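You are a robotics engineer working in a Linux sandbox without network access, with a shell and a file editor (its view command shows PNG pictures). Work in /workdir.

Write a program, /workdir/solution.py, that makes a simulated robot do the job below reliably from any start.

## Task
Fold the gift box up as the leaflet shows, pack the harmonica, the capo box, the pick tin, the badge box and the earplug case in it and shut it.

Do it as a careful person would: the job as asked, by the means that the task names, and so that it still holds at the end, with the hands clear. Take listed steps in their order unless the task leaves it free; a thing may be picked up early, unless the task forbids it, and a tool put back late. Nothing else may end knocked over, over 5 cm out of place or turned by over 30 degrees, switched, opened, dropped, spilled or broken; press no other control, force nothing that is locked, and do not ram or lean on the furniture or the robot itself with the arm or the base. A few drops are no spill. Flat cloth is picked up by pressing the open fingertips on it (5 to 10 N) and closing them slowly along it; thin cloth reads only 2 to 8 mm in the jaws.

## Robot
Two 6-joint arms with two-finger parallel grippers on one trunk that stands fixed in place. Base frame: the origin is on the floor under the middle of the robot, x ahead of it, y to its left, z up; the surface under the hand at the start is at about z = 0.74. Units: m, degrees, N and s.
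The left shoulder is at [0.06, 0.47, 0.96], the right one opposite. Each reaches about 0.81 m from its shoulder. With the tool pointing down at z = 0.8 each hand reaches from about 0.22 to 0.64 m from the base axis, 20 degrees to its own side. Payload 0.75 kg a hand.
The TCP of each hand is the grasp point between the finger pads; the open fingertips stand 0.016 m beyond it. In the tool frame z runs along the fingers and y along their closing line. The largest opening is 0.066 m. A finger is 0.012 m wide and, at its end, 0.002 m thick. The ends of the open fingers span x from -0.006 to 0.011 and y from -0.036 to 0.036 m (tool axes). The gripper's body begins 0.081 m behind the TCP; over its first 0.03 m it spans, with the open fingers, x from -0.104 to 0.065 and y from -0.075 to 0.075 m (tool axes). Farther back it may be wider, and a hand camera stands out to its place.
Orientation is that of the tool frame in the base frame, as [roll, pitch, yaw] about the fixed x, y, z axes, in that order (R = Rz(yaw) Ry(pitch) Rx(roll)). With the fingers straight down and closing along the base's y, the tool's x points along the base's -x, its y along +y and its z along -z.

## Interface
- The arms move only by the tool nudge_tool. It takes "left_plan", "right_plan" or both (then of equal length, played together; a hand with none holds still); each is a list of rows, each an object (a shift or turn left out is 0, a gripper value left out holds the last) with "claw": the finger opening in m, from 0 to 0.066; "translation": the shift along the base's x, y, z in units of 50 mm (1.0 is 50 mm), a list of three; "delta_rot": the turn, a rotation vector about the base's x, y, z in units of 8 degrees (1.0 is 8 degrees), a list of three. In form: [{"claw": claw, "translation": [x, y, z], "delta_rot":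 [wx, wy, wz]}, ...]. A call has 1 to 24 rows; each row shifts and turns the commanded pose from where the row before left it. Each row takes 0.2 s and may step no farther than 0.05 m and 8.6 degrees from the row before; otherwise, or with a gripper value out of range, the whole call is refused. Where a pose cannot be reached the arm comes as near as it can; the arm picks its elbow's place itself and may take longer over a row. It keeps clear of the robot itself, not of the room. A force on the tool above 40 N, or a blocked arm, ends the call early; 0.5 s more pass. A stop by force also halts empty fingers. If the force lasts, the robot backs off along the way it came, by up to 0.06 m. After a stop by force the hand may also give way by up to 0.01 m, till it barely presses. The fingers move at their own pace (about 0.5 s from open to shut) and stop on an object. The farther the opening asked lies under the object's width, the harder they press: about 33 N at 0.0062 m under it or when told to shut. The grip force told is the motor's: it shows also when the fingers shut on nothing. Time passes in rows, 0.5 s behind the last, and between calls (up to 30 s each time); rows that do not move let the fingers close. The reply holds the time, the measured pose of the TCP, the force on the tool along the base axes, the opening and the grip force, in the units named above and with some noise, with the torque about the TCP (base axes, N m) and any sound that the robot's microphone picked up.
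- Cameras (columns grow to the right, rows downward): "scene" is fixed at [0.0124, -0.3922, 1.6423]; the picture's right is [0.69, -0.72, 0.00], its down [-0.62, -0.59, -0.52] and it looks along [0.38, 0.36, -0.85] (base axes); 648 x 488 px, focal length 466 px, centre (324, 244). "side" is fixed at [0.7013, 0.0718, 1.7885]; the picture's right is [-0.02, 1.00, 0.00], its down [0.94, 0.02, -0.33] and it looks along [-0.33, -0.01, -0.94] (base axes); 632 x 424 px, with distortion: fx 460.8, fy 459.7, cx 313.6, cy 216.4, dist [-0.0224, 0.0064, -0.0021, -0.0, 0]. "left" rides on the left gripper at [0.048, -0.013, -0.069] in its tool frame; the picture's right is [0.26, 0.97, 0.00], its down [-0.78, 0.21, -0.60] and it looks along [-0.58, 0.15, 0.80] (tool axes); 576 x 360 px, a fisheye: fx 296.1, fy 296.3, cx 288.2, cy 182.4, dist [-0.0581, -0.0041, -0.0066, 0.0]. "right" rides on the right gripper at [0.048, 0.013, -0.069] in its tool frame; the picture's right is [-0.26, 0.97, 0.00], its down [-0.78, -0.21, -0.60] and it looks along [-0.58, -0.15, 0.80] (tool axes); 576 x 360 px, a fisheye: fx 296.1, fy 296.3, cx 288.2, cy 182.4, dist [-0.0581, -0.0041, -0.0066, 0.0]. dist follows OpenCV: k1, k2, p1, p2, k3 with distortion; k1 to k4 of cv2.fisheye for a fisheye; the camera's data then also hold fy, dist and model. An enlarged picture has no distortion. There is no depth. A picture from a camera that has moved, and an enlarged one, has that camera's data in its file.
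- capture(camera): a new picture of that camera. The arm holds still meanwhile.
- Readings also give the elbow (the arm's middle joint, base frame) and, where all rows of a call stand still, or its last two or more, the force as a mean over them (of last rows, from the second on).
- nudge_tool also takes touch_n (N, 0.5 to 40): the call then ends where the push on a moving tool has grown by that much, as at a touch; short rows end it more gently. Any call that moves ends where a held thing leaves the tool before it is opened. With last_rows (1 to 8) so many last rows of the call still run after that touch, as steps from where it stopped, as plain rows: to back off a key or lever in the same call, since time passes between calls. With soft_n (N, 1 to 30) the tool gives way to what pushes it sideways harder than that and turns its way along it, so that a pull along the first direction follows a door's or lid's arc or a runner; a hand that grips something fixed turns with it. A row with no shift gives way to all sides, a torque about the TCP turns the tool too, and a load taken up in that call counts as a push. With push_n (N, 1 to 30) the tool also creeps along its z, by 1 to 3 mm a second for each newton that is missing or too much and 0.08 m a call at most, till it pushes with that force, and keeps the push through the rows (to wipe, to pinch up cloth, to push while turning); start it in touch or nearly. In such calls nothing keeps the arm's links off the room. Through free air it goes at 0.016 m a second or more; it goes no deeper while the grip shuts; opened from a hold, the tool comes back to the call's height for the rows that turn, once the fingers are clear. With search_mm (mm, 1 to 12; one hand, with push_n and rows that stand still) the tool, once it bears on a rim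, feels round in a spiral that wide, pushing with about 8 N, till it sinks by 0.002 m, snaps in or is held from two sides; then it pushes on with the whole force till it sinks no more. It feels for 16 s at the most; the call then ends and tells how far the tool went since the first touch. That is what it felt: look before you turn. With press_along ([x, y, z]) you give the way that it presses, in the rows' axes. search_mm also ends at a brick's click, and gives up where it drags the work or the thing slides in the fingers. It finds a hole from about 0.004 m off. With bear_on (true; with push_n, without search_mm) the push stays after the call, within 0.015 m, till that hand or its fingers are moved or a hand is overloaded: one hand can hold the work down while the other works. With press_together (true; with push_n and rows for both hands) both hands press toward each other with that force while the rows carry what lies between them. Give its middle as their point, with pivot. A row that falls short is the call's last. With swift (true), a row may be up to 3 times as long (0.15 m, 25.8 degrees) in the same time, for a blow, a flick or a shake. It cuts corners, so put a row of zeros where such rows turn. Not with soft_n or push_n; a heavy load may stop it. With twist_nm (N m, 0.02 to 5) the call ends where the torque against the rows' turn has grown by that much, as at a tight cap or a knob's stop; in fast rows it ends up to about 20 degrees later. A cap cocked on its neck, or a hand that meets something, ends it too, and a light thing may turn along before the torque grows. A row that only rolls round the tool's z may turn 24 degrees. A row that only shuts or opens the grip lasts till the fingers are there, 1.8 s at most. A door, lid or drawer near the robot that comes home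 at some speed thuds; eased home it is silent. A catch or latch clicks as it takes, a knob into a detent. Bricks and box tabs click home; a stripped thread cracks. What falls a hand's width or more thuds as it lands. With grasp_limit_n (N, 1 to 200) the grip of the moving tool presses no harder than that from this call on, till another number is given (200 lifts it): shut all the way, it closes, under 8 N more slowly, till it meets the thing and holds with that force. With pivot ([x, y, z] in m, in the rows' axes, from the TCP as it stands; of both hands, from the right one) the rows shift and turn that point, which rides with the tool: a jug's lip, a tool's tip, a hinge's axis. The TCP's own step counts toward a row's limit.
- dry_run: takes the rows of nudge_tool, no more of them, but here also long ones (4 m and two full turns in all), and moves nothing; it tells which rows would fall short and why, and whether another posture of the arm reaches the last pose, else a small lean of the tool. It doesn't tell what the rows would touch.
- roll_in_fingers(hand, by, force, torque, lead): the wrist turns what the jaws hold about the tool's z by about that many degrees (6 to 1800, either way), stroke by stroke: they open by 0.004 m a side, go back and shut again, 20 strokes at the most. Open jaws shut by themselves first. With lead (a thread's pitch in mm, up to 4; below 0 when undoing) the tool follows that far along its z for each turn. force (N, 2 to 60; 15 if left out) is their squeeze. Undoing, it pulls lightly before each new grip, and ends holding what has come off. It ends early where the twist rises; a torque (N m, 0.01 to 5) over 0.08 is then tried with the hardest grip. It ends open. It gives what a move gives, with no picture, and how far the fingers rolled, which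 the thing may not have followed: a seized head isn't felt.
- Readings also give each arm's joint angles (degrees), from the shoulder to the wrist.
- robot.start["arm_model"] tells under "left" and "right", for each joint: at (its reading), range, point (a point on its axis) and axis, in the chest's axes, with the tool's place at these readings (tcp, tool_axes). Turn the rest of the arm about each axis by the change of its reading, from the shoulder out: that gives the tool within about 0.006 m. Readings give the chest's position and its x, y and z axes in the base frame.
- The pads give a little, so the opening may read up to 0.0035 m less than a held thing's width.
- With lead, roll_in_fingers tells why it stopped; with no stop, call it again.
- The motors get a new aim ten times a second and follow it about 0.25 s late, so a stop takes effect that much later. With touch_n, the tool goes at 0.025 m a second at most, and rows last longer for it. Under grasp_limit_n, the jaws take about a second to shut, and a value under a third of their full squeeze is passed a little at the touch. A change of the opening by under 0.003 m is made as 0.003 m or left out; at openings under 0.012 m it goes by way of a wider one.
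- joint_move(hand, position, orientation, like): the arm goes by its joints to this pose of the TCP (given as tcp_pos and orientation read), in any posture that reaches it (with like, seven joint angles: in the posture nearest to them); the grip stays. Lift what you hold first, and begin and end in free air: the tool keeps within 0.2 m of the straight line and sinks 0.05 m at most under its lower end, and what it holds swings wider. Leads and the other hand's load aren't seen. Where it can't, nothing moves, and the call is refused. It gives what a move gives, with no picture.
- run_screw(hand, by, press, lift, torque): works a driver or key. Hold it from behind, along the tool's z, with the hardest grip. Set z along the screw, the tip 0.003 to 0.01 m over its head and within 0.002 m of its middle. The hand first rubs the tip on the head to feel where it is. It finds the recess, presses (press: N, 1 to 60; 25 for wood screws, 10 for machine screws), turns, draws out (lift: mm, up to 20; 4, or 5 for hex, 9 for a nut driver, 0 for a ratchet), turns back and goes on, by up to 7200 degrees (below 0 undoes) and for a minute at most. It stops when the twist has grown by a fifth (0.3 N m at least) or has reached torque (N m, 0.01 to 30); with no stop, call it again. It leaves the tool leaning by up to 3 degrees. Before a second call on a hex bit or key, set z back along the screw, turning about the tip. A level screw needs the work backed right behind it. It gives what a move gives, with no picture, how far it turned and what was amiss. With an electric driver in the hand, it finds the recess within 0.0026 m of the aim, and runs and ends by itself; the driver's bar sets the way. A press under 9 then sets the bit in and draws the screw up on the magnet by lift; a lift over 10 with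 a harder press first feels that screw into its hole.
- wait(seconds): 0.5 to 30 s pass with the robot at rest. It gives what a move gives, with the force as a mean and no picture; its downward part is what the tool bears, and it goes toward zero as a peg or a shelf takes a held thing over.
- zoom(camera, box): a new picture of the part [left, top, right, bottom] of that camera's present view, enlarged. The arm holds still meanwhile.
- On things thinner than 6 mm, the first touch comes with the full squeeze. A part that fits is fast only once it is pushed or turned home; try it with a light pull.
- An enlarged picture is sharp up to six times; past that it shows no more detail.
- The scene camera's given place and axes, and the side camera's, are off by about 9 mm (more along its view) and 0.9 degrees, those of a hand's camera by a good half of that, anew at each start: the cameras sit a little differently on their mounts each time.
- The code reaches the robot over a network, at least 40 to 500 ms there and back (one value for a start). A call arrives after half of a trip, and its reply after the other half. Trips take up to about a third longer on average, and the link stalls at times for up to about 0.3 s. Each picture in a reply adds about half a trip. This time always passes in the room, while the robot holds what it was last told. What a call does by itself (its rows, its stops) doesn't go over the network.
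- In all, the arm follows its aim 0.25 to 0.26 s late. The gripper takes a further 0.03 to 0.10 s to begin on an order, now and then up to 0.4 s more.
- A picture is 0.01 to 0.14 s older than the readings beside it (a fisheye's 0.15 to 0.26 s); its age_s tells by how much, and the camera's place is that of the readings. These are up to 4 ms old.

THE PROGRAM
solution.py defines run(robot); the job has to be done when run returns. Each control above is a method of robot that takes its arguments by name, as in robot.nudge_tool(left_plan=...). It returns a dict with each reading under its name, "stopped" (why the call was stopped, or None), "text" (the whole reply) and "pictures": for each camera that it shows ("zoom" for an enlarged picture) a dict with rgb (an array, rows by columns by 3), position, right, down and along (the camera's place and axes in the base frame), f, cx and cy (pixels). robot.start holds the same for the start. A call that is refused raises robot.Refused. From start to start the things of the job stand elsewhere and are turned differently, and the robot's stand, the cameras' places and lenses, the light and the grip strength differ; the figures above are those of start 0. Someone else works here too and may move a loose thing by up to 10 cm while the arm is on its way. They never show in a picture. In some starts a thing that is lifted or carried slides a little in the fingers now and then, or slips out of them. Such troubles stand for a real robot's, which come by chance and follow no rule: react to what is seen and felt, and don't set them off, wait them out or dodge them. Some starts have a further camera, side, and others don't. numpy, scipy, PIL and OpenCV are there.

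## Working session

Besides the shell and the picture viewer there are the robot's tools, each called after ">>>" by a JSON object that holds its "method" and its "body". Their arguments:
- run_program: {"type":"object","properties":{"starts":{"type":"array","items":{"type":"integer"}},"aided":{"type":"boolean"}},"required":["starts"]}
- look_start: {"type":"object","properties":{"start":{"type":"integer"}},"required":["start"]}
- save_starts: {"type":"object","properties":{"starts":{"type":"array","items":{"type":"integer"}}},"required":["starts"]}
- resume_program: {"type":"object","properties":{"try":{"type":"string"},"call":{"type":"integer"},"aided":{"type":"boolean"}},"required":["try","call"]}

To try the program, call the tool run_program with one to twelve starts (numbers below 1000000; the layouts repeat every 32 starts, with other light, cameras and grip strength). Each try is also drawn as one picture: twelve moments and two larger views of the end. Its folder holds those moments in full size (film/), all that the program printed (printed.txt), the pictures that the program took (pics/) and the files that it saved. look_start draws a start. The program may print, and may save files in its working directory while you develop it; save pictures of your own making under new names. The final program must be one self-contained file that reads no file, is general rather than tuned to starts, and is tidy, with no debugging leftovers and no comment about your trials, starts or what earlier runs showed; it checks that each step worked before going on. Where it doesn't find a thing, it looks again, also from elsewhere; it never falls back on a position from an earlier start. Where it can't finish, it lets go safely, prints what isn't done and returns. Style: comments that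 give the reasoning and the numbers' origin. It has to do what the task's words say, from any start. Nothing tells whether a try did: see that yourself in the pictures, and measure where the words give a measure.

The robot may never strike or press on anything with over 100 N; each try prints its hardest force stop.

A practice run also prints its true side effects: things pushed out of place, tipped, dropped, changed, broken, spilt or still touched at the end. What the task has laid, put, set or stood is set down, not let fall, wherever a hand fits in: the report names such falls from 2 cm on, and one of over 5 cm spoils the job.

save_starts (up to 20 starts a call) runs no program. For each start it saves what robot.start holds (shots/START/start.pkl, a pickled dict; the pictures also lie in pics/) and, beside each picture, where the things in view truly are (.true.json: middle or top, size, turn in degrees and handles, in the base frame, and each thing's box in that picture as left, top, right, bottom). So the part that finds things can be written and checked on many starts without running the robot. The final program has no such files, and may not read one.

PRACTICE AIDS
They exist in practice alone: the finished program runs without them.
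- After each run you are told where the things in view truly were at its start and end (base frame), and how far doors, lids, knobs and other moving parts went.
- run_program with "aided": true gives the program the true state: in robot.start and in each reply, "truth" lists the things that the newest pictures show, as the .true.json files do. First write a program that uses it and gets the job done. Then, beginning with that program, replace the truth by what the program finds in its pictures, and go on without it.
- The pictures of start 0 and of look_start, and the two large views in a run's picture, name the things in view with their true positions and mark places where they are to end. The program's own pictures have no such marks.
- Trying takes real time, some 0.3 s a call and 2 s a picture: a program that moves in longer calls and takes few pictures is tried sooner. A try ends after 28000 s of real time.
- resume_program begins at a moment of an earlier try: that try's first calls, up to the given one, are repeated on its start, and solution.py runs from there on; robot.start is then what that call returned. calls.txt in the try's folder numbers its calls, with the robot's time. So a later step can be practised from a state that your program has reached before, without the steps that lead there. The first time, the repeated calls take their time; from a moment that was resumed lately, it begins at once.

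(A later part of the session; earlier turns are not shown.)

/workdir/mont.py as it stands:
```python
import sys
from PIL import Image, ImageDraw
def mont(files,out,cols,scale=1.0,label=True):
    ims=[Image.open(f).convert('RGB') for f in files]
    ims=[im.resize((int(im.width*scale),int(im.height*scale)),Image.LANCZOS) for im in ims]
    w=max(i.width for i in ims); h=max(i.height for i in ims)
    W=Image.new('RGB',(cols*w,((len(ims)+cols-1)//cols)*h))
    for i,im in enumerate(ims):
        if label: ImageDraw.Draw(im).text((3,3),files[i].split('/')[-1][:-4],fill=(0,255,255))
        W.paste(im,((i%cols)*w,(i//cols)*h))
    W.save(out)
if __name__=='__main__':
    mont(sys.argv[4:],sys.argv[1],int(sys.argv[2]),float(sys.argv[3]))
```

>>> {"method": "run_program", "body": {"starts": [212,213,214,215,216,217,218,219,220,221,222,223], "aided": false}}

```text
start 212: the program ran to its end; ended at 1749 s after 904 calls; force stops 0; side effects: none; picture: runs/082_start212/film.png
truly, at the start (base frame, m): gift box middle [0.398, -0.081, 0.741], turned 169.0 degrees; harmonica middle [0.535, -0.384, 0.75], turned -123.0 degrees; gift box inside top [0.397, -0.083, 0.743], turned 169.0 degrees; capo box middle [0.502, -0.543, 0.75], turned -59.0 degrees; pick tin middle [0.335, -0.491, 0.749], turned 43.0 degrees; badge box middle [0.404, 0.256, 0.749], turned -165.0 degrees; earplug case middle [0.442, 0.389, 0.75], turned -57.0 degrees; gift box front wall middle [0.418, 0.02, 0.741], turned to -0.0 degrees (shut 90.0, open 0.0); gift box right front ear middle [0.297, 0.044, 0.741], turned to -0.0 degrees (shut 90.0, open 0.0); gift box wall top middle [0.424, 0.049, 0.741], turned to -0.0 degrees (shut 90.0, open 0.0); gift box right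 side middle [0.277, -0.057, 0.741], turned to 0.0 degrees (shut 90.0, open 0.0); gift box lid middle [0.358, -0.278, 0.741], turned to 0.0 degrees (shut 90.0, open 0.0); gift box inner wall middle [0.43, 0.078, 0.741], turned to -0.0 degrees (shut 90.0, open 0.0); gift box lid flap middle [0.339, -0.37, 0.741], turned to 0.0 degrees (shut 90.0, open 0.0); gift box left lid wing middle [0.467, -0.304, 0.741], turned to 0.0 degrees (shut 90.0, open 0.0); gift box right lid wing middle [0.247, -0.259, 0.741], turned to 0.0 degrees (shut 90.0, open 0.0)
truly, at the end (base frame, m): gift box middle [0.378, 0.02, 0.741], turned -180.0 degrees; harmonica middle [0.484, -0.327, 0.75], turned -106.0 degrees; gift box inside top [0.378, 0.018, 0.743], turned -180.0 degrees; capo box middle [0.502, -0.543, 0.75], turned -59.0 degrees; pick tin middle [0.335, -0.491, 0.749], turned 43.0 degrees; badge box middle [0.521, 0.304, 0.749], turned -179.0 degrees; earplug case middle [0.436, 0.442, 0.75], turned -20.0 degrees; gift box lid flap middle [0.379, -0.194, 0.891], turned to 75.1 degrees (shut 90.0, open 0.0); gift box left lid wing middle [0.469, -0.139, 0.841], turned to 93.6 degrees (shut 90.0, open 0.0); gift box lid middle [0.379, -0.15, 0.824], turned to -0.1 degrees (shut 90.0, open 0.0); gift box right lid wing middle [0.287, -0.139, 0.841], turned to 90.0 degrees (shut 90.0, open 0.0); gift box back wall middle [0.378, -0.077, 0.759], turned to 41.6 degrees (shut 90.0, open 0.0); gift box left back ear middle [0.446, -0.053, 0.768], turned to 91.2 degrees (shut 90.0, open 0.0); gift box right back ear middle [0.311, -0.056, 0.768], turned to 86.1 degrees (shut 90.0, open 0.0); leaflet middle [0.761, -0.085, 0.873], turned -81.0 degrees; gift box left side middle [0.475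, 0.02, 0.768], turned to 89.6 degrees (shut 90.0, open 0.0)
truly, parts that move: gift box front wall turns from 90 (shut) to 0 (open) degrees: -0 at the start, -0.1 to 90.6 on the way, 89.5 at the end; gift box right front ear turns from 90 (shut) to 0 (open) degrees: -0 at the start, -55.7 to 143 on the way, 89.6 at the end; gift box wall top turns from 90 (shut) to 0 (open) degrees: -0 at the start, -0.5 to 93.8 on the way, 90.7 at the end; gift box right side turns from 90 (shut) to 0 (open) degrees: 0 at the start, 0 to 155.4 on the way, 89.6 at the end; gift box lid turns from 90 (shut) to 0 (open) degrees: 0 at the start, -0.4 to 9.7 on the way, -0.1 at the end; gift box inner wall turns from 90 (shut) to 0 (open) degrees: -0 at the start, -0 to 125.2 on the way, 88.5 at the end; gift box lid flap turns from 90 (shut) to 0 (open) degrees: 0 at the start, 0 to 127 on the way, 75.1 at the end; gift box left lid wing turns from 90 (shut) to 0 (open) degrees: 0 at the start, 0 to 156.6 on the way, 93.6 at the end
slide the box: not done yet
raise the near side: not done yet
raise the far side: not done yet
move the harmonica: stopped in row 7 (right hand): the held thing left the tool; the commanded pose is now the measured one
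move the harmonica: the harmonica is not between the fingers
move the harmonica: the harmonica is not between the fingers
move the harmonica: the harmonica is not between the fingers
move the harmonica: the harmonica is not between the fingers
move the harmonica: the harmonica is not between the fingers
move the harmonica: the harmonica is not between the fingers
move the harmonica: the harmonica is not between the fingers
move the harmonica: the harmonica is not between the fingers
move the harmonica: the harmonica is not between the fingers
Stopped: could not move the harmonica. Not done: pack the harmonica; pack the capo box; pack the pick tin; pack the badge box; pack the earplug case; shut the box.

start 213: the program ran to its end; ended at 2130 s after 949 calls; force stops 0; side effects: none; picture: runs/082_start213/film.png
truly, at the start (base frame, m): gift box middle [0.465, -0.058, 0.741], turned 7.0 degrees; harmonica middle [0.619, -0.331, 0.75], turned 37.0 degrees; gift box inside top [0.465, -0.057, 0.743], turned 7.0 degrees; capo box middle [0.359, -0.414, 0.75], turned 85.0 degrees; pick tin middle [0.452, -0.371, 0.749], turned 171.0 degrees; badge box middle [0.494, 0.349, 0.749], turned -172.0 degrees; earplug case middle [0.333, 0.372, 0.75], turned -48.0 degrees; gift box inner wall middle [0.485, -0.22, 0.741], turned to -0.0 degrees (shut 90.0, open 0.0); gift box wall top middle [0.482, -0.19, 0.741], turned to -0.0 degrees (shut 90.0, open 0.0); gift box front wall middle [0.478, -0.161, 0.741], turned to -0.0 degrees (shut 90.0, open 0.0); gift box left front ear middle [0.356, -0.175, 0.741], turned to -0.0 degrees (shut 90.0, open 0.0); gift box right front ear middle [0.6, -0.145, 0.741], turned to -0.0 degrees (shut 90.0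, open 0.0); gift box left lid wing middle [0.329, 0.131, 0.741], turned to 0.0 degrees (shut 90.0, open 0.0); gift box left side middle [0.343, -0.074, 0.741], turned to 0.0 degrees (shut 90.0, open 0.0); gift box left back ear middle [0.331, 0.028, 0.741], turned to 0.0 degrees (shut 90.0, open 0.0); gift box right side middle [0.588, -0.043, 0.741], turned to 0.0 degrees (shut 90.0, open 0.0)
truly, at the end (base frame, m): gift box middle [0.372, -0.014, 0.741], turned 2.0 degrees; harmonica middle [0.34, 0.031, 0.753], turned 2.0 degrees; gift box inside top [0.372, -0.012, 0.743], turned 2.0 degrees; capo box middle [0.337, -0.001, 0.753], turned 2.0 degrees; pick tin middle [0.419, -0.038, 0.752], turned 1.0 degrees; badge box middle [0.349, -0.052, 0.752], turned -176.0 degrees; earplug case middle [0.425, 0.023, 0.753], turned -1.0 degrees; gift box wall top middle [0.374, -0.087, 0.795], turned to 90.4 degrees (shut 90.0, open 0.0); gift box left front ear middle [0.307, -0.089, 0.768], turned to 89.6 degrees (shut 90.0, open 0.0); gift box front wall middle [0.374, -0.091, 0.768], turned to 89.5 degrees (shut 90.0, open 0.0); gift box inner wall middle [0.374, -0.083, 0.768], turned to 88.9 degrees (shut 90.0, open 0.0); gift box lid flap middle [0.374, -0.079, 0.772], turned to 87.3 degrees (shut 90.0, open 0.0); gift box left back ear middle [0.302, 0.057, 0.768], turned to 89.5 degrees (shut 90.0, open 0.0); gift box back wall middle [0.369, 0.064, 0.768], turned to 87.6 degrees (shut 90.0, open 0.0); gift box right front ear middle [0.442, -0.085, 0.768], turned to 89.6 degrees (shut 90.0, open 0.0); gift box right back ear middle [0.437, 0.062, 0.768], turned to 89.5 degrees (shut 90.0, open 0.0)
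truly, parts that move: gift box inner wall turns from 90 (shut) to 0 (open) degrees: -0 at the start, -0 to 125.9 on the way, 88.9 at the end; gift box wall top turns from 90 (shut) to 0 (open) degrees: -0 at the start, -1.4 to 93.8 on the way, 90.4 at the end; gift box front wall turns from 90 (shut) to 0 (open) degrees: -0 at the start, -0.1 to 90.5 on the way, 89.5 at the end; gift box left front ear turns from 90 (shut) to 0 (open) degrees: -0 at the start, -61 to 144.4 on the way, 89.6 at the end; gift box right front ear turns from 90 (shut) to 0 (open) degrees: -0 at the start, -44.3 to 144.9 on the way, 89.6 at the end; gift box left lid wing turns from 90 (shut) to 0 (open) degrees: 0 at the start, 0 to 158.5 on the way, 89.8 at the end; gift box left side turns from 90 (shut) to 0 (open) degrees: 0 at the start, 0 to 157 on the way, 89.5 at the end; gift box left back ear turns from 90 (shut) to 0 (open) degrees: 0 at the start, -61.3 to 142.3 on the way, 89.5 at the end
raise the near side: not done yet
raise the near wing: not done yet
raise the far wing: not done yet
move the capo box: the capo box is not between the fingers
The box is folded, packed and shut.

start 214: the program ran to its end; ended at 1912 s after 932 calls; force stops 0; side effects: none; picture: runs/082_start214/film.png
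truly, at the start (base frame, m): gift box middle [0.416, -0.112, 0.741], turned 22.0 degrees; harmonica middle [0.612, -0.356, 0.75], turned -111.0 degrees; gift box inside top [0.415, -0.11, 0.743], turned 22.0 degrees; capo box middle [0.471, -0.401, 0.75], turned 64.0 degrees; pick tin middle [0.376, -0.442, 0.749], turned 51.0 degrees; badge box middle [0.342, 0.383, 0.749], turned 129.0 degrees; earplug case middle [0.573, 0.208, 0.75], turned -147.0 degrees; gift box left front ear middle [0.341, -0.253, 0.741], turned to -0.0 degrees (shut 90.0, open 0.0); gift box inner wall middle [0.478, -0.262, 0.741], turned to -0.0 degrees (shut 90.0, open 0.0); gift box wall top middle [0.466, -0.235, 0.741], turned to -0.0 degrees (shut 90.0, open 0.0); gift box front wall middle [0.455, -0.208, 0.741], turned to -0.0 degrees (shut 90.0, open 0.0); gift box left side middle [0.302, -0.159, 0.741], turned to 0.0 degrees (shut 90.0, open 0.0); gift box left lid wing middle [0.235, 0.035, 0.741], turned to 0.0 degrees (shut 90.0, open 0.0); gift box lid middle [0.34, 0.074, 0.741], turned to 0.0 degrees (shut 90.0, open 0.0); gift box left back ear middle [0.263, -0.064, 0.741], turned to 0.0 degrees (shut 90.0, open 0.0); gift box back wall middle [0.377, -0.016, 0.741], turned to -0.0 degrees (shut 90.0, open 0.0)
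truly, at the end (base frame, m): gift box middle [0.368, -0.017, 0.741], turned 0.0 degrees; harmonica middle [0.339, 0.034, 0.753], turned 180.0 degrees; capo box middle [0.334, -0.001, 0.753], turned -4.0 degrees; pick tin middle [0.413, -0.046, 0.752], turned 1.0 degrees; badge box middle [0.34, -0.053, 0.752], turned -180.0 degrees; earplug case middle [0.427, 0.015, 0.753], turned 164.0 degrees; gift box wall top middle [0.367, -0.09, 0.795], turned to 90.0 degrees (shut 90.0, open 0.0); gift box left front ear middle [0.299, -0.089, 0.768], turned to 89.6 degrees (shut 90.0, open 0.0); gift box front wall middle [0.367, -0.093, 0.768], turned to 89.5 degrees (shut 90.0, open 0.0); gift box inner wall middle [0.367, -0.086, 0.768], turned to 89.2 degrees (shut 90.0, open 0.0); gift box lid flap middle [0.367, -0.082, 0.772], turned to 87.3 degrees (shut 90.0, open 0.0); gift box left back ear middle [0.301, 0.058, 0.768], turned to 89.4 degrees (shut 90.0, open 0.0); gift box right front ear middle [0.434, -0.091, 0.768], turned to 89.6 degrees (shut 90.0, open 0.0); gift box back wall middle [0.368, 0.061, 0.768], turned to 87.6 degrees (shut 90.0, open 0.0); gift box left side middle [0.271, -0.016, 0.768], turned to 89.3 degrees (shut 90.0, open 0.0); gift box left lid wing middle [0.275, -0.012, 0.774], turned to 89.1 degrees (shut 90.0, open 0.0)
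truly, parts that move: gift box left front ear turns from 90 (shut) to 0 (open) degrees: -0 at the start, -66.3 to 143.8 on the way, 89.6 at the end; gift box inner wall turns from 90 (shut) to 0 (open) degrees: -0 at the start, -0 to 125.3 on the way, 89.2 at the end; gift box wall top turns from 90 (shut) to 0 (open) degrees: -0 at the start, -1.4 to 93.7 on the way, 90 at the end; gift box front wall turns from 90 (shut) to 0 (open) degrees: -0 at the start, -0.1 to 90.6 on the way, 89.5 at the end; gift box left side turns from 90 (shut) to 0 (open) degrees: 0 at the start, 0 to 158.7 on the way, 89.3 at the end; gift box left lid wing turns from 90 (shut) to 0 (open) degrees: 0 at the start, 0 to 158.7 on the way, 89.1 at the end; gift box lid turns from 90 (shut) to 0 (open) degrees: 0 at the start, -0.4 to 92.4 on the way, 92.4 at the end; gift box left back ear turns from 90 (shut) to 0 (open) degrees: 0 at the start, -66.6 to 138.2 on the way, 89.4 at the end
raise the near side: not done yet
The box is folded, packed and shut.

start 215: the program ran to its end; ended at 2244 s after 920 calls; force stops 1, the hardest at 40 N; side effects: none; picture: runs/082_start215/film.png
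truly, at the start (base frame, m): gift box middle [0.388, -0.06, 0.741], turned -4.0 degrees; harmonica middle [0.428, -0.369, 0.75], turned -20.0 degrees; gift box inside top [0.388, -0.058, 0.743], turned -4.0 degrees; capo box middle [0.599, -0.345, 0.75], turned 98.0 degrees; pick tin middle [0.325, -0.476, 0.749], turned 149.0 degrees; badge box middle [0.291, 0.298, 0.749], turned 172.0 degrees; earplug case middle [0.473, 0.441, 0.75], turned -24.0 degrees; gift box left back ear middle [0.273, 0.051, 0.741], turned to 0.0 degrees (shut 90.0, open 0.0); gift box inner wall middle [0.376, -0.222, 0.741], turned to -0.0 degrees (shut 90.0, open 0.0); gift box left lid wing middle [0.291, 0.152, 0.741], turned to 0.0 degrees (shut 90.0, open 0.0); gift box wall top middle [0.378, -0.193, 0.741], turned to -0.0 degrees (shut 90.0, open 0.0); gift box front wall middle [0.38, -0.163, 0.741], turned to -0.0 degrees (shut 90.0, open 0.0); gift box back wall middle [0.395, 0.043, 0.741], turned to -0.0 degrees (shut 90.0, open 0.0); gift box left side middle [0.265, -0.051, 0.741], turned to 0.0 degrees (shut 90.0, open 0.0); gift box lid middle [0.403, 0.141, 0.741], turned to 0.0 degrees (shut 90.0, open 0.0); gift box right front ear middle [0.503, -0.172, 0.741], turned to -0.0 degrees (shut 90.0, open 0.0)
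truly, at the end (base frame, m): gift box middle [0.371, -0.018, 0.741], turned 4.0 degrees; harmonica middle [0.335, 0.037, 0.753], turned 5.0 degrees; gift box inside top [0.37, -0.017, 0.743], turned 4.0 degrees; capo box middle [0.331, 0.005, 0.753], turned 5.0 degrees; pick tin middle [0.417, -0.04, 0.752], turned 4.0 degrees; badge box middle [0.346, -0.055, 0.752], turned 1.0 degrees; earplug case middle [0.423, 0.019, 0.753], turned -118.0 degrees; gift box left front ear middle [0.309, -0.097, 0.768], turned to 89.6 degrees (shut 90.0, open 0.0); gift box wall top middle [0.376, -0.092, 0.795], turned to 87.7 degrees (shut 90.0, open 0.0); gift box front wall middle [0.377, -0.095, 0.768], turned to 89.5 degrees (shut 90.0, open 0.0); gift box inner wall middle [0.376, -0.088, 0.769], turned to 91.6 degrees (shut 90.0, open 0.0); gift box lid flap middle [0.376, -0.084, 0.773], turned to 87.5 degrees (shut 90.0, open 0.0); gift box left back ear middle [0.298, 0.05, 0.768], turned to 89.4 degrees (shut 90.0, open 0.0); gift box right front ear middle [0.444, -0.086, 0.768], turned to 89.6 degrees (shut 90.0, open 0.0); gift box back wall middle [0.364, 0.059, 0.768], turned to 87.6 degrees (shut 90.0, open 0.0); gift box left side middle [0.274, -0.026, 0.768], turned to 89.3 degrees (shut 90.0, open 0.0)
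truly, parts that move: gift box left back ear turns from 90 (shut) to 0 (open) degrees: 0 at the start, -60.1 to 142 on the way, 89.4 at the end; gift box inner wall turns from 90 (shut) to 0 (open) degrees: -0 at the start, -0 to 127.5 on the way, 91.6 at the end; gift box left lid wing turns from 90 (shut) to 0 (open) degrees: 0 at the start, 0 to 157.9 on the way, 89.8 at the end; gift box wall top turns from 90 (shut) to 0 (open) degrees: -0 at the start, -0.1 to 89.8 on the way, 87.7 at the end; gift box front wall turns from 90 (shut) to 0 (open) degrees: -0 at the start, -0.1 to 90.6 on the way, 89.5 at the end; gift box back wall turns from 90 (shut) to 0 (open) degrees: -0 at the start, -1.5 to 90.6 on the way, 87.6 at the end; gift box left side turns from 90 (shut) to 0 (open) degrees: 0 at the start, 0 to 156.6 on the way, 89.3 at the end; gift box lid turns from 90 (shut) to 0 (open) degrees: 0 at the start, -0.5 to 92.2 on the way, 92.2 at the end
lock the front wall: stopped in row 6 (left hand): the force on the tool passed its limit at 40 N (the readings are from after the stop); the commanded pose is now the measured one
move the badge box: a pose is out of reach
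The box is folded, packed and shut.

start 216: the program ran to its end; ended at 1956 s after 907 calls; force stops 0; side effects: none; picture: runs/082_start216/film.png
truly, at the start (base frame, m): gift box middle [0.458, -0.068, 0.741], turned -13.0 degrees; harmonica middle [0.586, -0.312, 0.75], turned 12.0 degrees; gift box inside top [0.459, -0.066, 0.743], turned -13.0 degrees; capo box middle [0.698, -0.431, 0.75], turned 20.0 degrees; pick tin middle [0.484, -0.401, 0.749], turned 142.0 degrees; badge box middle [0.471, 0.347, 0.749], turned 137.0 degrees; earplug case middle [0.609, 0.317, 0.75], turned -131.0 degrees; gift box left back ear middle [0.361, 0.059, 0.741], turned to 0.0 degrees (shut 90.0, open 0.0); gift box left lid wing middle [0.394, 0.156, 0.741], turned to 0.0 degrees (shut 90.0, open 0.0); gift box left side middle [0.338, -0.041, 0.741], turned to 0.0 degrees (shut 90.0, open 0.0); gift box back wall middle [0.481, 0.033, 0.741], turned to -0.0 degrees (shut 90.0, open 0.0); gift box lid middle [0.502, 0.129, 0.741], turned to 0.0 degrees (shut 90.0, open 0.0); gift box left front ear middle [0.316, -0.141, 0.741], turned to -0.0 degrees (shut 90.0, open 0.0); gift box lid flap middle [0.523, 0.22, 0.741], turned to 0.0 degrees (shut 90.0, open 0.0); gift box wall top middle [0.429, -0.198, 0.741], turned to -0.0 degrees (shut 90.0, open 0.0); gift box front wall middle [0.436, -0.169, 0.741], turned to -0.0 degrees (shut 90.0, open 0.0)
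truly, at the end (base frame, m): gift box middle [0.375, -0.006, 0.741], turned 1.0 degrees; harmonica middle [0.35, 0.041, 0.753], turned -1.0 degrees; gift box inside top [0.375, -0.005, 0.743], turned 1.0 degrees; capo box middle [0.34, 0.004, 0.753], turned -1.0 degrees; pick tin middle [0.425, -0.032, 0.752], turned 0.0 degrees; badge box middle [0.354, -0.047, 0.752], turned -178.0 degrees; earplug case middle [0.429, 0.022, 0.753], turned 167.0 degrees; gift box wall top middle [0.376, -0.08, 0.795], turned to 90.3 degrees (shut 90.0, open 0.0); gift box left front ear middle [0.308, -0.081, 0.768], turned to 89.6 degrees (shut 90.0, open 0.0); gift box front wall middle [0.376, -0.083, 0.768], turned to 89.5 degrees (shut 90.0, open 0.0); gift box inner wall middle [0.376, -0.076, 0.768], turned to 88.9 degrees (shut 90.0, open 0.0); gift box left back ear middle [0.306, 0.066, 0.768], turned to 89.5 degrees (shut 90.0, open 0.0); gift box lid flap middle [0.376, -0.071, 0.772], turned to 87.3 degrees (shut 90.0, open 0.0); gift box back wall middle [0.373, 0.071, 0.768], turned to 87.6 degrees (shut 90.0, open 0.0); gift box right front ear middle [0.443, -0.079, 0.768], turned to 89.6 degrees (shut 90.0, open 0.0); gift box right back ear middle [0.441, 0.068, 0.768], turned to 89.5 degrees (shut 90.0, open 0.0)
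truly, parts that move: gift box left back ear turns from 90 (shut) to 0 (open) degrees: 0 at the start, -69 to 140.6 on the way, 89.5 at the end; gift box left lid wing turns from 90 (shut) to 0 (open) degrees: 0 at the start, 0 to 159.3 on the way, 89 at the end; gift box left side turns from 90 (shut) to 0 (open) degrees: 0 at the start, 0 to 159.4 on the way, 89.3 at the end; gift box back wall turns from 90 (shut) to 0 (open) degrees: -0 at the start, -2.2 to 90.6 on the way, 87.6 at the end; gift box lid turns from 90 (shut) to 0 (open) degrees: 0 at the start, -1.1 to 92.4 on the way, 92.4 at the end; gift box left front ear turns from 90 (shut) to 0 (open) degrees: -0 at the start, -68.6 to 143.2 on the way, 89.6 at the end; gift box lid flap turns from 90 (shut) to 0 (open) degrees: 0 at the start, 0 to 130.1 on the way, 87.3 at the end; gift box wall top turns from 90 (shut) to 0 (open) degrees: -0 at the start, -0.7 to 93.7 on the way, 90.3 at the end
slide the box: not done yet
slide the box: not done yet
move the pick tin: the pick tin is not between the fingers
The box is folded, packed and shut.

start 217: the program ran to its end; ended at 1992 s after 929 calls; force stops 0; side effects: none; picture: runs/082_start217/film.png
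truly, at the start (base frame, m): gift box middle [0.455, -0.082, 0.741], turned 16.0 degrees; harmonica middle [0.554, -0.428, 0.75], turned 164.0 degrees; gift box inside top [0.454, -0.08, 0.743], turned 16.0 degrees; capo box middle [0.62, -0.299, 0.75], turned 69.0 degrees; pick tin middle [0.343, -0.365, 0.749], turned -143.0 degrees; badge box middle [0.52, 0.363, 0.749], turned -142.0 degrees; earplug case middle [0.432, 0.336, 0.75], turned 34.0 degrees; gift box left front ear middle [0.364, -0.213, 0.741], turned to -0.0 degrees (shut 90.0, open 0.0); gift box left side middle [0.336, -0.115, 0.741], turned to 0.0 degrees (shut 90.0, open 0.0); gift box front wall middle [0.482, -0.181, 0.741], turned to -0.0 degrees (shut 90.0, open 0.0); gift box wall top middle [0.49, -0.21, 0.741], turned to -0.0 degrees (shut 90.0, open 0.0); gift box inner wall middle [0.498, -0.238, 0.741], turned to -0.0 degrees (shut 90.0, open 0.0); gift box left back ear middle [0.309, -0.016, 0.741], turned to 0.0 degrees (shut 90.0, open 0.0); gift box left lid wing middle [0.292, 0.085, 0.741], turned to 0.0 degrees (shut 90.0, open 0.0); gift box back wall middle [0.427, 0.018, 0.741], turned to -0.0 degrees (shut 90.0, open 0.0); gift box right front ear middle [0.601, -0.147, 0.741], turned to -0.0 degrees (shut 90.0, open 0.0)
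truly, at the end (base frame, m): gift box middle [0.376, -0.005, 0.741], turned 0.0 degrees; harmonica middle [0.347, 0.043, 0.753], turned 179.0 degrees; gift box inside top [0.376, -0.003, 0.743], turned 0.0 degrees; capo box middle [0.338, 0.006, 0.753], turned 1.0 degrees; pick tin middle [0.426, -0.032, 0.752], turned 0.0 degrees; badge box middle [0.347, -0.044, 0.752], turned 1.0 degrees; earplug case middle [0.43, 0.028, 0.753], turned 142.0 degrees; gift box wall top middle [0.376, -0.078, 0.795], turned to 87.7 degrees (shut 90.0, open 0.0); gift box left front ear middle [0.309, -0.078, 0.768], turned to 89.6 degrees (shut 90.0, open 0.0); gift box front wall middle [0.376, -0.082, 0.768], turned to 89.5 degrees (shut 90.0, open 0.0); gift box inner wall middle [0.376, -0.075, 0.769], turned to 91.5 degrees (shut 90.0, open 0.0); gift box left back ear middle [0.308, 0.068, 0.768], turned to 89.4 degrees (shut 90.0, open 0.0); gift box lid flap middle [0.376, -0.07, 0.772], turned to 87.4 degrees (shut 90.0, open 0.0); gift box back wall middle [0.376, 0.073, 0.768], turned to 87.7 degrees (shut 90.0, open 0.0); gift box right front ear middle [0.444, -0.078, 0.768], turned to 89.6 degrees (shut 90.0, open 0.0); gift box right back ear middle [0.443, 0.069, 0.768], turned to 89.5 degrees (shut 90.0, open 0.0)
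truly, parts that move: gift box left front ear turns from 90 (shut) to 0 (open) degrees: -0 at the start, -61.4 to 144.7 on the way, 89.6 at the end; gift box left side turns from 90 (shut) to 0 (open) degrees: 0 at the start, 0 to 157.1 on the way, 89.3 at the end; gift box front wall turns from 90 (shut) to 0 (open) degrees: -0 at the start, -0.1 to 90.5 on the way, 89.5 at the end; gift box wall top turns from 90 (shut) to 0 (open) degrees: -0 at the start, -0.5 to 90.8 on the way, 87.7 at the end; gift box inner wall turns from 90 (shut) to 0 (open) degrees: -0 at the start, -0 to 125.9 on the way, 91.5 at the end; gift box left back ear turns from 90 (shut) to 0 (open) degrees: 0 at the start, -61.7 to 140.7 on the way, 89.4 at the end; gift box left lid wing turns from 90 (shut) to 0 (open) degrees: 0 at the start, 0 to 157.3 on the way, 90 at the end; gift box back wall turns from 90 (shut) to 0 (open) degrees: -0 at the start, -2.2 to 90.7 on the way, 87.7 at the end
raise the far wing: not done yet
slide the box: not done yet
move the badge box: the badge box is not between the fingers
The box is folded, packed and shut.

start 218: the program ran to its end; ended at 1859 s after 896 calls; force stops 0; side effects: none; picture: runs/082_start218/film.png
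truly, at the start (base frame, m): gift box middle [0.417, -0.044, 0.741], turned 19.0 degrees; harmonica middle [0.599, -0.434, 0.75], turned -175.0 degrees; gift box inside top [0.417, -0.043, 0.743], turned 19.0 degrees; capo box middle [0.711, -0.323, 0.75], turned 78.0 degrees; pick tin middle [0.58, -0.311, 0.749], turned -17.0 degrees; badge box middle [0.513, 0.322, 0.749], turned -178.0 degrees; earplug case middle [0.439, 0.408, 0.75], turned -167.0 degrees; gift box lid middle [0.351, 0.146, 0.741], turned to -0.0 degrees (shut 90.0, open 0.0); gift box left lid wing middle [0.244, 0.112, 0.741], turned to 0.0 degrees (shut 90.0, open 0.0); gift box back wall middle [0.384, 0.053, 0.741], turned to -0.0 degrees (shut 90.0, open 0.0); gift box lid flap middle [0.321, 0.234, 0.741], turned to 0.0 degrees (shut 90.0, open 0.0); gift box left back ear middle [0.268, 0.012, 0.741], turned to 0.0 degrees (shut 90.0, open 0.0); gift box right lid wing middle [0.456, 0.186, 0.741], turned to 0.0 degrees (shut 90.0, open 0.0); gift box left front ear middle [0.335, -0.182, 0.741], turned to -0.0 degrees (shut 90.0, open 0.0); gift box right back ear middle [0.5, 0.093, 0.741], turned to 0.0 degrees (shut 90.0, open 0.0); gift box inner wall middle [0.471, -0.198, 0.741], turned to -0.0 degrees (shut 90.0, open 0.0)
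truly, at the end (base frame, m): gift box middle [0.379, -0.014, 0.741], turned 2.0 degrees; harmonica middle [0.353, 0.034, 0.753], turned -180.0 degrees; gift box inside top [0.379, -0.012, 0.743], turned 2.0 degrees; capo box middle [0.341, -0.002, 0.753], turned -1.0 degrees; pick tin middle [0.425, -0.038, 0.752], turned 0.0 degrees; badge box middle [0.358, -0.053, 0.752], turned -177.0 degrees; earplug case middle [0.434, 0.021, 0.753], turned 78.0 degrees; gift box wall top middle [0.382, -0.087, 0.795], turned to 90.5 degrees (shut 90.0, open 0.0); gift box left front ear middle [0.315, -0.09, 0.768], turned to 89.6 degrees (shut 90.0, open 0.0); gift box front wall middle [0.382, -0.091, 0.768], turned to 89.5 degrees (shut 90.0, open 0.0); gift box inner wall middle [0.382, -0.084, 0.768], turned to 88.7 degrees (shut 90.0, open 0.0); gift box lid flap middle [0.382, -0.079, 0.772], turned to 87.3 degrees (shut 90.0, open 0.0); gift box left back ear middle [0.309, 0.057, 0.768], turned to 89.5 degrees (shut 90.0, open 0.0); gift box back wall middle [0.376, 0.064, 0.768], turned to 87.6 degrees (shut 90.0, open 0.0); gift box right front ear middle [0.449, -0.085, 0.768], turned to 89.6 degrees (shut 90.0, open 0.0); gift box right back ear middle [0.444, 0.062, 0.768], turned to 89.5 degrees (shut 90.0, open 0.0)
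truly, parts that move: gift box lid turns from 90 (shut) to 0 (open) degrees: -0 at the start, -0.5 to 92.4 on the way, 92.4 at the end; gift box left lid wing turns from 90 (shut) to 0 (open) degrees: 0 at the start, 0 to 159 on the way, 89.3 at the end; gift box back wall turns from 90 (shut) to 0 (open) degrees: -0 at the start, -1.8 to 90.7 on the way, 87.6 at the end; gift box lid flap turns from 90 (shut) to 0 (open) degrees: 0 at the start, 0 to 128.9 on the way, 87.3 at the end; gift box left back ear turns from 90 (shut) to 0 (open) degrees: 0 at the start, -62.7 to 146.7 on the way, 89.5 at the end; gift box right lid wing turns from 90 (shut) to 0 (open) degrees: 0 at the start, 0 to 158 on the way, 93.9 at the end; gift box left front ear turns from 90 (shut) to 0 (open) degrees: -0 at the start, -62.4 to 142.7 on the way, 89.6 at the end; gift box right back ear turns from 90 (shut) to 0 (open) degrees: 0 at the start, -73.4 to 152.5 on the way, 89.5 at the end
slide the box: not done yet
move the capo box: the capo box is not between the fingers
The box is folded, packed and shut.

start 219: the program ran to its end; ended at 2032 s after 909 calls; force stops 0; side effects: none; picture: runs/082_start219/film.png
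truly, at the start (base frame, m): gift box middle [0.411, -0.066, 0.741], turned 32.0 degrees; harmonica middle [0.563, -0.311, 0.75], turned -14.0 degrees; gift box inside top [0.41, -0.065, 0.743], turned 32.0 degrees; capo box middle [0.395, -0.326, 0.75], turned -6.0 degrees; pick tin middle [0.529, -0.436, 0.749], turned 33.0 degrees; badge box middle [0.44, 0.342, 0.749], turned 139.0 degrees; earplug case middle [0.352, 0.359, 0.75], turned 100.0 degrees; gift box back wall middle [0.355, 0.021, 0.741], turned to -0.0 degrees (shut 90.0, open 0.0); gift box lid middle [0.303, 0.104, 0.741], turned to 0.0 degrees (shut 90.0, open 0.0); gift box right back ear middle [0.459, 0.087, 0.741], turned to 0.0 degrees (shut 90.0, open 0.0); gift box right lid wing middle [0.395, 0.167, 0.741], turned to 0.0 degrees (shut 90.0, open 0.0); gift box left back ear middle [0.252, -0.046, 0.741], turned to 0.0 degrees (shut 90.0, open 0.0); gift box left lid wing middle [0.206, 0.046, 0.741], turned to 0.0 degrees (shut 90.0, open 0.0); gift box lid flap middle [0.252, 0.183, 0.741], turned to 0.0 degrees (shut 90.0, open 0.0); gift box right side middle [0.515, 0.0, 0.741], turned to 0.0 degrees (shut 90.0, open 0.0); gift box inner wall middle [0.498, -0.203, 0.741], turned to -0.0 degrees (shut 90.0, open 0.0)
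truly, at the end (base frame, m): gift box middle [0.383, -0.01, 0.741], turned 2.0 degrees; harmonica middle [0.356, 0.035, 0.753], turned 1.0 degrees; gift box inside top [0.383, -0.008, 0.743], turned 2.0 degrees; capo box middle [0.341, 0.002, 0.753], turned -180.0 degrees; pick tin middle [0.427, -0.035, 0.752], turned 0.0 degrees; badge box middle [0.354, -0.05, 0.752], turned 2.0 degrees; earplug case middle [0.442, 0.023, 0.753], turned 6.0 degrees; gift box left front ear middle [0.319, -0.085, 0.768], turned to 89.6 degrees (shut 90.0, open 0.0); gift box wall top middle [0.386, -0.083, 0.795], turned to 89.1 degrees (shut 90.0, open 0.0); gift box front wall middle [0.386, -0.086, 0.768], turned to 89.5 degrees (shut 90.0, open 0.0); gift box left back ear middle [0.313, 0.061, 0.768], turned to 89.5 degrees (shut 90.0, open 0.0); gift box inner wall middle [0.386, -0.079, 0.769], turned to 90.2 degrees (shut 90.0, open 0.0); gift box lid flap middle [0.386, -0.075, 0.772], turned to 87.2 degrees (shut 90.0, open 0.0); gift box back wall middle [0.381, 0.068, 0.768], turned to 87.6 degrees (shut 90.0, open 0.0); gift box right front ear middle [0.453, -0.081, 0.768], turned to 89.6 degrees (shut 90.0, open 0.0); gift box right back ear middle [0.448, 0.066, 0.768], turned to 89.5 degrees (shut 90.0, open 0.0)
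truly, parts that move: gift box back wall turns from 90 (shut) to 0 (open) degrees: -0 at the start, -2.1 to 90.7 on the way, 87.6 at the end; gift box lid turns from 90 (shut) to 0 (open) degrees: 0 at the start, -0.9 to 92.5 on the way, 92.5 at the end; gift box right back ear turns from 90 (shut) to 0 (open) degrees: 0 at the start, -71.8 to 156.3 on the way, 89.5 at the end; gift box right lid wing turns from 90 (shut) to 0 (open) degrees: 0 at the start, 0 to 158.8 on the way, 94.3 at the end; gift box left back ear turns from 90 (shut) to 0 (open) degrees: 0 at the start, -63.1 to 140.7 on the way, 89.5 at the end; gift box left lid wing turns from 90 (shut) to 0 (open) degrees: 0 at the start, 0 to 160.6 on the way, 88.9 at the end; gift box lid flap turns from 90 (shut) to 0 (open) degrees: 0 at the start, 0 to 127.6 on the way, 87.2 at the end; gift box right side turns from 90 (shut) to 0 (open) degrees: 0 at the start, 0 to 160.3 on the way, 89.3 at the end
move the badge box: the badge box is not between the fingers
move the pick tin: stopped in row 7 (right hand): the held thing left the tool; the commanded pose is now the measured one
The box is folded, packed and shut.

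start 220: the program ran to its end; ended at 1970 s after 868 calls; force stops 0; side effects: none; picture: runs/082_start220/film.png
truly, at the start (base frame, m): gift box middle [0.415, -0.124, 0.741], turned -17.0 degrees; harmonica middle [0.53, -0.472, 0.75], turned -47.0 degrees; gift box inside top [0.415, -0.123, 0.743], turned -17.0 degrees; capo box middle [0.637, -0.341, 0.75], turned 156.0 degrees; pick tin middle [0.403, -0.469, 0.749], turned -122.0 degrees; badge box middle [0.506, 0.268, 0.749], turned -90.0 degrees; earplug case middle [0.606, 0.331, 0.75], turned -172.0 degrees; gift box right front ear middle [0.501, -0.259, 0.741], turned to -0.0 degrees (shut 90.0, open 0.0); gift box inner wall middle [0.366, -0.279, 0.741], turned to -0.0 degrees (shut 90.0, open 0.0); gift box wall top middle [0.375, -0.251, 0.741], turned to -0.0 degrees (shut 90.0, open 0.0); gift box front wall middle [0.384, -0.223, 0.741], turned to -0.0 degrees (shut 90.0, open 0.0); gift box right side middle [0.532, -0.161, 0.741], turned to 0.0 degrees (shut 90.0, open 0.0); gift box left back ear middle [0.328, 0.01, 0.741], turned to 0.0 degrees (shut 90.0, open 0.0); gift box left lid wing middle [0.369, 0.105, 0.741], turned to 0.0 degrees (shut 90.0, open 0.0); gift box left side middle [0.297, -0.087, 0.741], turned to 0.0 degrees (shut 90.0, open 0.0); gift box back wall middle [0.446, -0.026, 0.741], turned to -0.0 degrees (shut 90.0, open 0.0)
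truly, at the end (base frame, m): gift box middle [0.381, -0.006, 0.741], turned 1.0 degrees; harmonica middle [0.357, 0.041, 0.753], turned 2.0 degrees; gift box inside top [0.381, -0.005, 0.743], turned 1.0 degrees; capo box middle [0.343, 0.003, 0.753], turned -178.0 degrees; pick tin middle [0.43, -0.032, 0.752], turned -179.0 degrees; badge box middle [0.351, -0.048, 0.752], turned -179.0 degrees; earplug case middle [0.436, 0.028, 0.753], turned 170.0 degrees; gift box wall top middle [0.382, -0.08, 0.795], turned to 90.1 degrees (shut 90.0, open 0.0); gift box left front ear middle [0.315, -0.081, 0.768], turned to 89.6 degrees (shut 90.0, open 0.0); gift box front wall middle [0.382, -0.083, 0.768], turned to 89.5 degrees (shut 90.0, open 0.0); gift box left back ear middle [0.313, 0.066, 0.768], turned to 89.5 degrees (shut 90.0, open 0.0); gift box inner wall middle [0.382, -0.076, 0.768], turned to 89.1 degrees (shut 90.0, open 0.0); gift box lid flap middle [0.382, -0.072, 0.772], turned to 87.4 degrees (shut 90.0, open 0.0); gift box back wall middle [0.38, 0.071, 0.768], turned to 87.6 degrees (shut 90.0, open 0.0); gift box right front ear middle [0.449, -0.079, 0.768], turned to 89.6 degrees (shut 90.0, open 0.0); gift box right back ear middle [0.448, 0.068, 0.768], turned to 89.5 degrees (shut 90.0, open 0.0)
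truly, parts that move: gift box right front ear turns from 90 (shut) to 0 (open) degrees: -0 at the start, -70.5 to 144.2 on the way, 89.6 at the end; gift box inner wall turns from 90 (shut) to 0 (open) degrees: -0 at the start, -0 to 125.7 on the way, 89.1 at the end; gift box wall top turns from 90 (shut) to 0 (open) degrees: -0 at the start, -1.8 to 93.8 on the way, 90.1 at the end; gift box front wall turns from 90 (shut) to 0 (open) degrees: -0 at the start, -0.1 to 90.5 on the way, 89.5 at the end; gift box right side turns from 90 (shut) to 0 (open) degrees: 0 at the start, 0 to 160 on the way, 89.7 at the end; gift box left back ear turns from 90 (shut) to 0 (open) degrees: 0 at the start, -65.5 to 142.4 on the way, 89.5 at the end; gift box left lid wing turns from 90 (shut) to 0 (open) degrees: 0 at the start, 0 to 159.2 on the way, 88.8 at the end; gift box left side turns from 90 (shut) to 0 (open) degrees: 0 at the start, 0 to 158.3 on the way, 89.6 at the end
move the badge box: the badge box is not between the fingers
The box is folded, packed and shut.

start 221: the program ran to its end; ended at 1883 s after 872 calls; force stops 0; side effects: none; picture: runs/082_start221/film.png
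truly, at the start (base frame, m): gift box middle [0.4, 0.004, 0.741], turned -8.0 degrees; harmonica middle [0.412, -0.401, 0.75], turned 76.0 degrees; gift box inside top [0.401, 0.006, 0.743], turned -8.0 degrees; capo box middle [0.317, -0.36, 0.75], turned -115.0 degrees; pick tin middle [0.483, -0.325, 0.749], turned -179.0 degrees; badge box middle [0.356, 0.376, 0.749], turned -138.0 degrees; earplug case middle [0.47, 0.495, 0.75], turned 77.0 degrees; gift box back wall middle [0.415, 0.106, 0.741], turned to -0.0 degrees (shut 90.0, open 0.0); gift box lid middle [0.429, 0.203, 0.741], turned to 0.0 degrees (shut 90.0, open 0.0); gift box left back ear middle [0.293, 0.123, 0.741], turned to 0.0 degrees (shut 90.0, open 0.0); gift box left lid wing middle [0.319, 0.222, 0.741], turned to 0.0 degrees (shut 90.0, open 0.0); gift box right back ear middle [0.537, 0.088, 0.741], turned to 0.0 degrees (shut 90.0, open 0.0); gift box right lid wing middle [0.541, 0.19, 0.741], turned to 0.0 degrees (shut 90.0, open 0.0); gift box lid flap middle [0.442, 0.296, 0.741], turned to 0.0 degrees (shut 90.0, open 0.0); gift box left side middle [0.279, 0.021, 0.741], turned to 0.0 degrees (shut 90.0, open 0.0); gift box right side middle [0.522, -0.014, 0.741], turned to 0.0 degrees (shut 90.0, open 0.0)
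truly, at the end (base frame, m): gift box middle [0.381, -0.011, 0.741], turned 1.0 degrees; harmonica middle [0.354, 0.035, 0.753], turned 1.0 degrees; gift box inside top [0.381, -0.009, 0.743], turned 1.0 degrees; capo box middle [0.343, 0.003, 0.753], turned 1.0 degrees; pick tin middle [0.429, -0.036, 0.752], turned -180.0 degrees; badge box middle [0.354, -0.051, 0.752], turned 3.0 degrees; earplug case middle [0.438, 0.022, 0.753], turned -34.0 degrees; gift box wall top middle [0.382, -0.084, 0.795], turned to 88.9 degrees (shut 90.0, open 0.0); gift box left front ear middle [0.315, -0.085, 0.768], turned to 89.6 degrees (shut 90.0, open 0.0); gift box front wall middle [0.383, -0.088, 0.768], turned to 89.5 degrees (shut 90.0, open 0.0); gift box inner wall middle [0.382, -0.08, 0.769], turned to 90.4 degrees (shut 90.0, open 0.0); gift box lid flap middle [0.382, -0.076, 0.772], turned to 87.4 degrees (shut 90.0, open 0.0); gift box left back ear middle [0.312, 0.062, 0.768], turned to 89.4 degrees (shut 90.0, open 0.0); gift box back wall middle [0.38, 0.067, 0.768], turned to 87.6 degrees (shut 90.0, open 0.0); gift box right front ear middle [0.45, -0.083, 0.768], turned to 89.6 degrees (shut 90.0, open 0.0); gift box right back ear middle [0.447, 0.064, 0.768], turned to 89.5 degrees (shut 90.0, open 0.0)
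truly, parts that move: gift box back wall turns from 90 (shut) to 0 (open) degrees: -0 at the start, -2 to 90.7 on the way, 87.6 at the end; gift box lid turns from 90 (shut) to 0 (open) degrees: 0 at the start, -0.6 to 92.4 on the way, 92.4 at the end; gift box left back ear turns from 90 (shut) to 0 (open) degrees: 0 at the start, -63.1 to 140.6 on the way, 89.4 at the end; gift box left lid wing turns from 90 (shut) to 0 (open) degrees: 0 at the start, 0 to 159.1 on the way, 89.1 at the end; gift box right back ear turns from 90 (shut) to 0 (open) degrees: 0 at the start, -63.5 to 154.5 on the way, 89.5 at the end; gift box right lid wing turns from 90 (shut) to 0 (open) degrees: 0 at the start, 0 to 160.9 on the way, 95.6 at the end; gift box lid flap turns from 90 (shut) to 0 (open) degrees: 0 at the start, 0 to 129.7 on the way, 87.4 at the end; gift box left side turns from 90 (shut) to 0 (open) degrees: 0 at the start, 0 to 157.5 on the way, 89.3 at the end
The box is folded, packed and shut.

start 222: the program ran to its end; ended at 1941 s after 918 calls; force stops 0; side effects: none; picture: runs/082_start222/film.png
truly, at the start (base frame, m): gift box middle [0.458, 0.116, 0.741], turned 177.0 degrees; harmonica middle [0.637, -0.349, 0.75], turned 158.0 degrees; gift box inside top [0.458, 0.114, 0.743], turned 177.0 degrees; capo box middle [0.428, -0.397, 0.75], turned -171.0 degrees; pick tin middle [0.506, -0.28, 0.749], turned -166.0 degrees; badge box middle [0.36, 0.41, 0.749], turned 125.0 degrees; earplug case middle [0.622, 0.3, 0.75], turned -144.0 degrees; gift box lid flap middle [0.443, -0.178, 0.741], turned to 0.0 degrees (shut 90.0, open 0.0); gift box lid middle [0.448, -0.085, 0.741], turned to 0.0 degrees (shut 90.0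, open 0.0); gift box right lid wing middle [0.336, -0.083, 0.741], turned to 0.0 degrees (shut 90.0, open 0.0); gift box back wall middle [0.453, 0.013, 0.741], turned to -0.0 degrees (shut 90.0, open 0.0); gift box right side middle [0.335, 0.122, 0.741], turned to 0.0 degrees (shut 90.0, open 0.0); gift box left lid wing middle [0.56, -0.094, 0.741], turned to 0.0 degrees (shut 90.0, open 0.0); gift box right back ear middle [0.33, 0.02, 0.741], turned to 0.0 degrees (shut 90.0, open 0.0); gift box right front ear middle [0.34, 0.224, 0.741], turned to -0.0 degrees (shut 90.0, open 0.0); gift box front wall middle [0.463, 0.219, 0.741], turned to -0.0 degrees (shut 90.0, open 0.0)
truly, at the end (base frame, m): gift box middle [0.376, 0.015, 0.741], turned -180.0 degrees; harmonica middle [0.345, -0.036, 0.753], turned -178.0 degrees; gift box inside top [0.376, 0.013, 0.743], turned -180.0 degrees; capo box middle [0.339, 0.0, 0.753], turned 177.0 degrees; pick tin middle [0.426, 0.042, 0.752], turned -179.0 degrees; badge box middle [0.349, 0.052, 0.752], turned 0.0 degrees; earplug case middle [0.432, -0.017, 0.753], turned -145.0 degrees; gift box wall top middle [0.376, 0.089, 0.795], turned to 90.5 degrees (shut 90.0, open 0.0); gift box right front ear middle [0.309, 0.088, 0.768], turned to 89.6 degrees (shut 90.0, open 0.0); gift box front wall middle [0.376, 0.092, 0.768], turned to 89.5 degrees (shut 90.0, open 0.0); gift box inner wall middle [0.376, 0.085, 0.768], turned to 88.7 degrees (shut 90.0, open 0.0); gift box lid flap middle [0.376, 0.08, 0.772], turned to 87.2 degrees (shut 90.0, open 0.0); gift box right back ear middle [0.309, -0.059, 0.768], turned to 89.5 degrees (shut 90.0, open 0.0); gift box back wall middle [0.377, -0.063, 0.768], turned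 to 87.6 degrees (shut 90.0, open 0.0); gift box left front ear middle [0.443, 0.089, 0.768], turned to 89.6 degrees (shut 90.0, open 0.0); gift box left back ear middle [0.444, -0.058, 0.768], turned to 89.5 degrees (shut 90.0, open 0.0)
truly, parts that move: gift box lid flap turns from 90 (shut) to 0 (open) degrees: 0 at the start, 0 to 127 on the way, 87.2 at the end; gift box lid turns from 90 (shut) to 0 (open) degrees: 0 at the start, -0.5 to 92.5 on the way, 92.5 at the end; gift box right lid wing turns from 90 (shut) to 0 (open) degrees: 0 at the start, 0 to 157 on the way, 89.6 at the end; gift box back wall turns from 90 (shut) to 0 (open) degrees: -0 at the start, -1.7 to 90.6 on the way, 87.6 at the end; gift box right side turns from 90 (shut) to 0 (open) degrees: 0 at the start, 0 to 157.5 on the way, 89.7 at the end; gift box left lid wing turns from 90 (shut) to 0 (open) degrees: 0 at the start, 0 to 161.3 on the way, 95.8 at the end; gift box right back ear turns from 90 (shut) to 0 (open) degrees: 0 at the start, -63 to 144 on the way, 89.5 at the end; gift box right front ear turns from 90 (shut) to 0 (open) degrees: -0 at the start, -62.7 to 144.3 on the way, 89.6 at the end
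raise the near side: not done yet
raise the near side: not done yet
move the pick tin: the pick tin is not between the fingers
The box is folded, packed and shut.

start 223: the program ran to its end; ended at 183 s after 110 calls; force stops 0; side effects: none; picture: runs/082_start223/film.png
truly, at the start (base frame, m): gift box middle [0.467, -0.041, 0.741], turned 10.0 degrees; harmonica middle [0.667, -0.312, 0.75], turned -120.0 degrees; gift box inside top [0.466, -0.039, 0.743], turned 10.0 degrees; capo box middle [0.568, -0.341, 0.75], turned 63.0 degrees; pick tin middle [0.388, -0.323, 0.749], turned -87.0 degrees; badge box middle [0.418, 0.356, 0.749], turned 161.0 degrees; earplug case middle [0.672, 0.319, 0.75], turned 12.0 degrees; gift box left front ear middle [0.363, -0.163, 0.741], turned to -0.0 degrees (shut 90.0, open 0.0); gift box left side middle [0.345, -0.062, 0.741], turned to 0.0 degrees (shut 90.0, open 0.0); gift box left lid wing middle [0.32, 0.141, 0.741], turned to 0.0 degrees (shut 90.0, open 0.0); gift box front wall middle [0.485, -0.142, 0.741], turned to -0.0 degrees (shut 90.0, open 0.0); gift box wall top middle [0.49, -0.172, 0.741], turned to -0.0 degrees (shut 90.0, open 0.0); gift box left back ear middle [0.327, 0.039, 0.741], turned to 0.0 degrees (shut 90.0, open 0.0); gift box lid middle [0.431, 0.158, 0.741], turned to 0.0 degrees (shut 90.0, open 0.0); gift box inner wall middle [0.495, -0.201, 0.741], turned to -0.0 degrees (shut 90.0, open 0.0); gift box lid flap middle [0.415, 0.25, 0.741], turned to 0.0 degrees (shut 90.0, open 0.0)
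truly, at the end (base frame, m): gift box middle [0.467, -0.041, 0.741], turned 10.0 degrees; harmonica middle [0.667, -0.312, 0.75], turned -120.0 degrees; gift box inside top [0.466, -0.039, 0.743], turned 10.0 degrees; capo box middle [0.568, -0.341, 0.75], turned 63.0 degrees; pick tin middle [0.388, -0.323, 0.749], turned -87.0 degrees; badge box middle [0.418, 0.356, 0.749], turned 161.0 degrees; earplug case middle [0.672, 0.319, 0.75], turned 12.0 degrees; gift box left lid wing middle [0.32, 0.141, 0.741], turned to 0.0 degrees (shut 90.0, open 0.0); gift box left back ear middle [0.327, 0.039, 0.741], turned to 0.0 degrees (shut 90.0, open 0.0); gift box lid middle [0.431, 0.158, 0.741], turned to 0.0 degrees (shut 90.0, open 0.0); gift box lid flap middle [0.415, 0.25, 0.741], turned to 0.0 degrees (shut 90.0, open 0.0); gift box back wall middle [0.448, 0.061, 0.741], turned to -0.0 degrees (shut 90.0, open 0.0); gift box left side middle [0.345, -0.062, 0.741], turned to 0.0 degrees (shut 90.0, open 0.0); gift box left front ear middle [0.363, -0.163, 0.741], turned to -0.0 degrees (shut 90.0, open 0.0); gift box right lid wing middle [0.541, 0.181, 0.741], turned to 0.0 degrees (shut 90.0, open 0.0)
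truly, parts that move: gift box left front ear turns from 90 (shut) to 0 (open) degrees: -0 at the start, -0 to -0 on the way, -0 at the end; gift box left side turns from 90 (shut) to 0 (open) degrees: 0 at the start, 0 to 0 on the way, 0 at the end; gift box left lid wing turns from 90 (shut) to 0 (open) degrees: 0 at the start, 0 to 0 on the way, 0 at the end; gift box front wall turns from 90 (shut) to 0 (open) degrees: -0 at the start, -0 to -0 on the way, -0 at the end; gift box wall top turns from 90 (shut) to 0 (open) degrees: -0 at the start, -0 to -0 on the way, -0 at the end; gift box left back ear turns from 90 (shut) to 0 (open) degrees: 0 at the start, 0 to 0 on the way, 0 at the end; gift box lid turns from 90 (shut) to 0 (open) degrees: 0 at the start, 0 to 0 on the way, 0 at the end; gift box inner wall turns from 90 (shut) to 0 (open) degrees: -0 at the start, -0 to -0 on the way, -0 at the end
Stopped: cannot find the badge box or the earplug case. Not done: find the box and the things; make room; raise the sides; fold the front ears in; roll the front wall over; fold the back ears in; fold the wings and the flap; raise the back wall; pack the harmonica; pack the capo box; pack the pick tin; pack the badge box; pack the earplug case; shut the box.
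```

```bash
cd /workdir && ls runs/082_start223/pics/*.png | xargs -n1 basename | tr '\n' ' '; echo; ls runs/082_start212/pics/*.png | tail -24 | xargs -n1 basename | tr '\n' ' '; python3 mont.py tmp/m223.png 4 0.6 $(ls runs/082_start223/pics/*.png | tail -16) && python3 mont.py tmp/m212.png 4 0.6 $(ls runs/082_start212/pics/*.png | tail -16)
```

```text
000_left.png 000_right.png 000_scene.png 000_side.png 005_left.png 009_left.png 013_left.png 017_left.png 020_left.png 024_left.png 028_left.png 033_right.png 037_right.png 041_right.png 045_right.png 048_right.png 052_right.png 056_right.png 061_right.png 066_left.png 071_right.png 076_left.png 081_right.png 086_left.png 091_right.png 096_left.png 100_right.png 105_left.png 110_right.png 115_left.png 119_right.png 124_left.png 
559_right.png 582_right.png 586_right.png 622_right.png 640_right.png 644_right.png 681_right.png 685_right.png 721_right.png 737_right.png 747_right.png 758_right.png 776_right.png 805_left.png 810_right.png 825_right.png 840_right.png 857_right.png 871_right.png 886_right.png 903_right.png 918_right.png 933_right.png 948_right.png 
```

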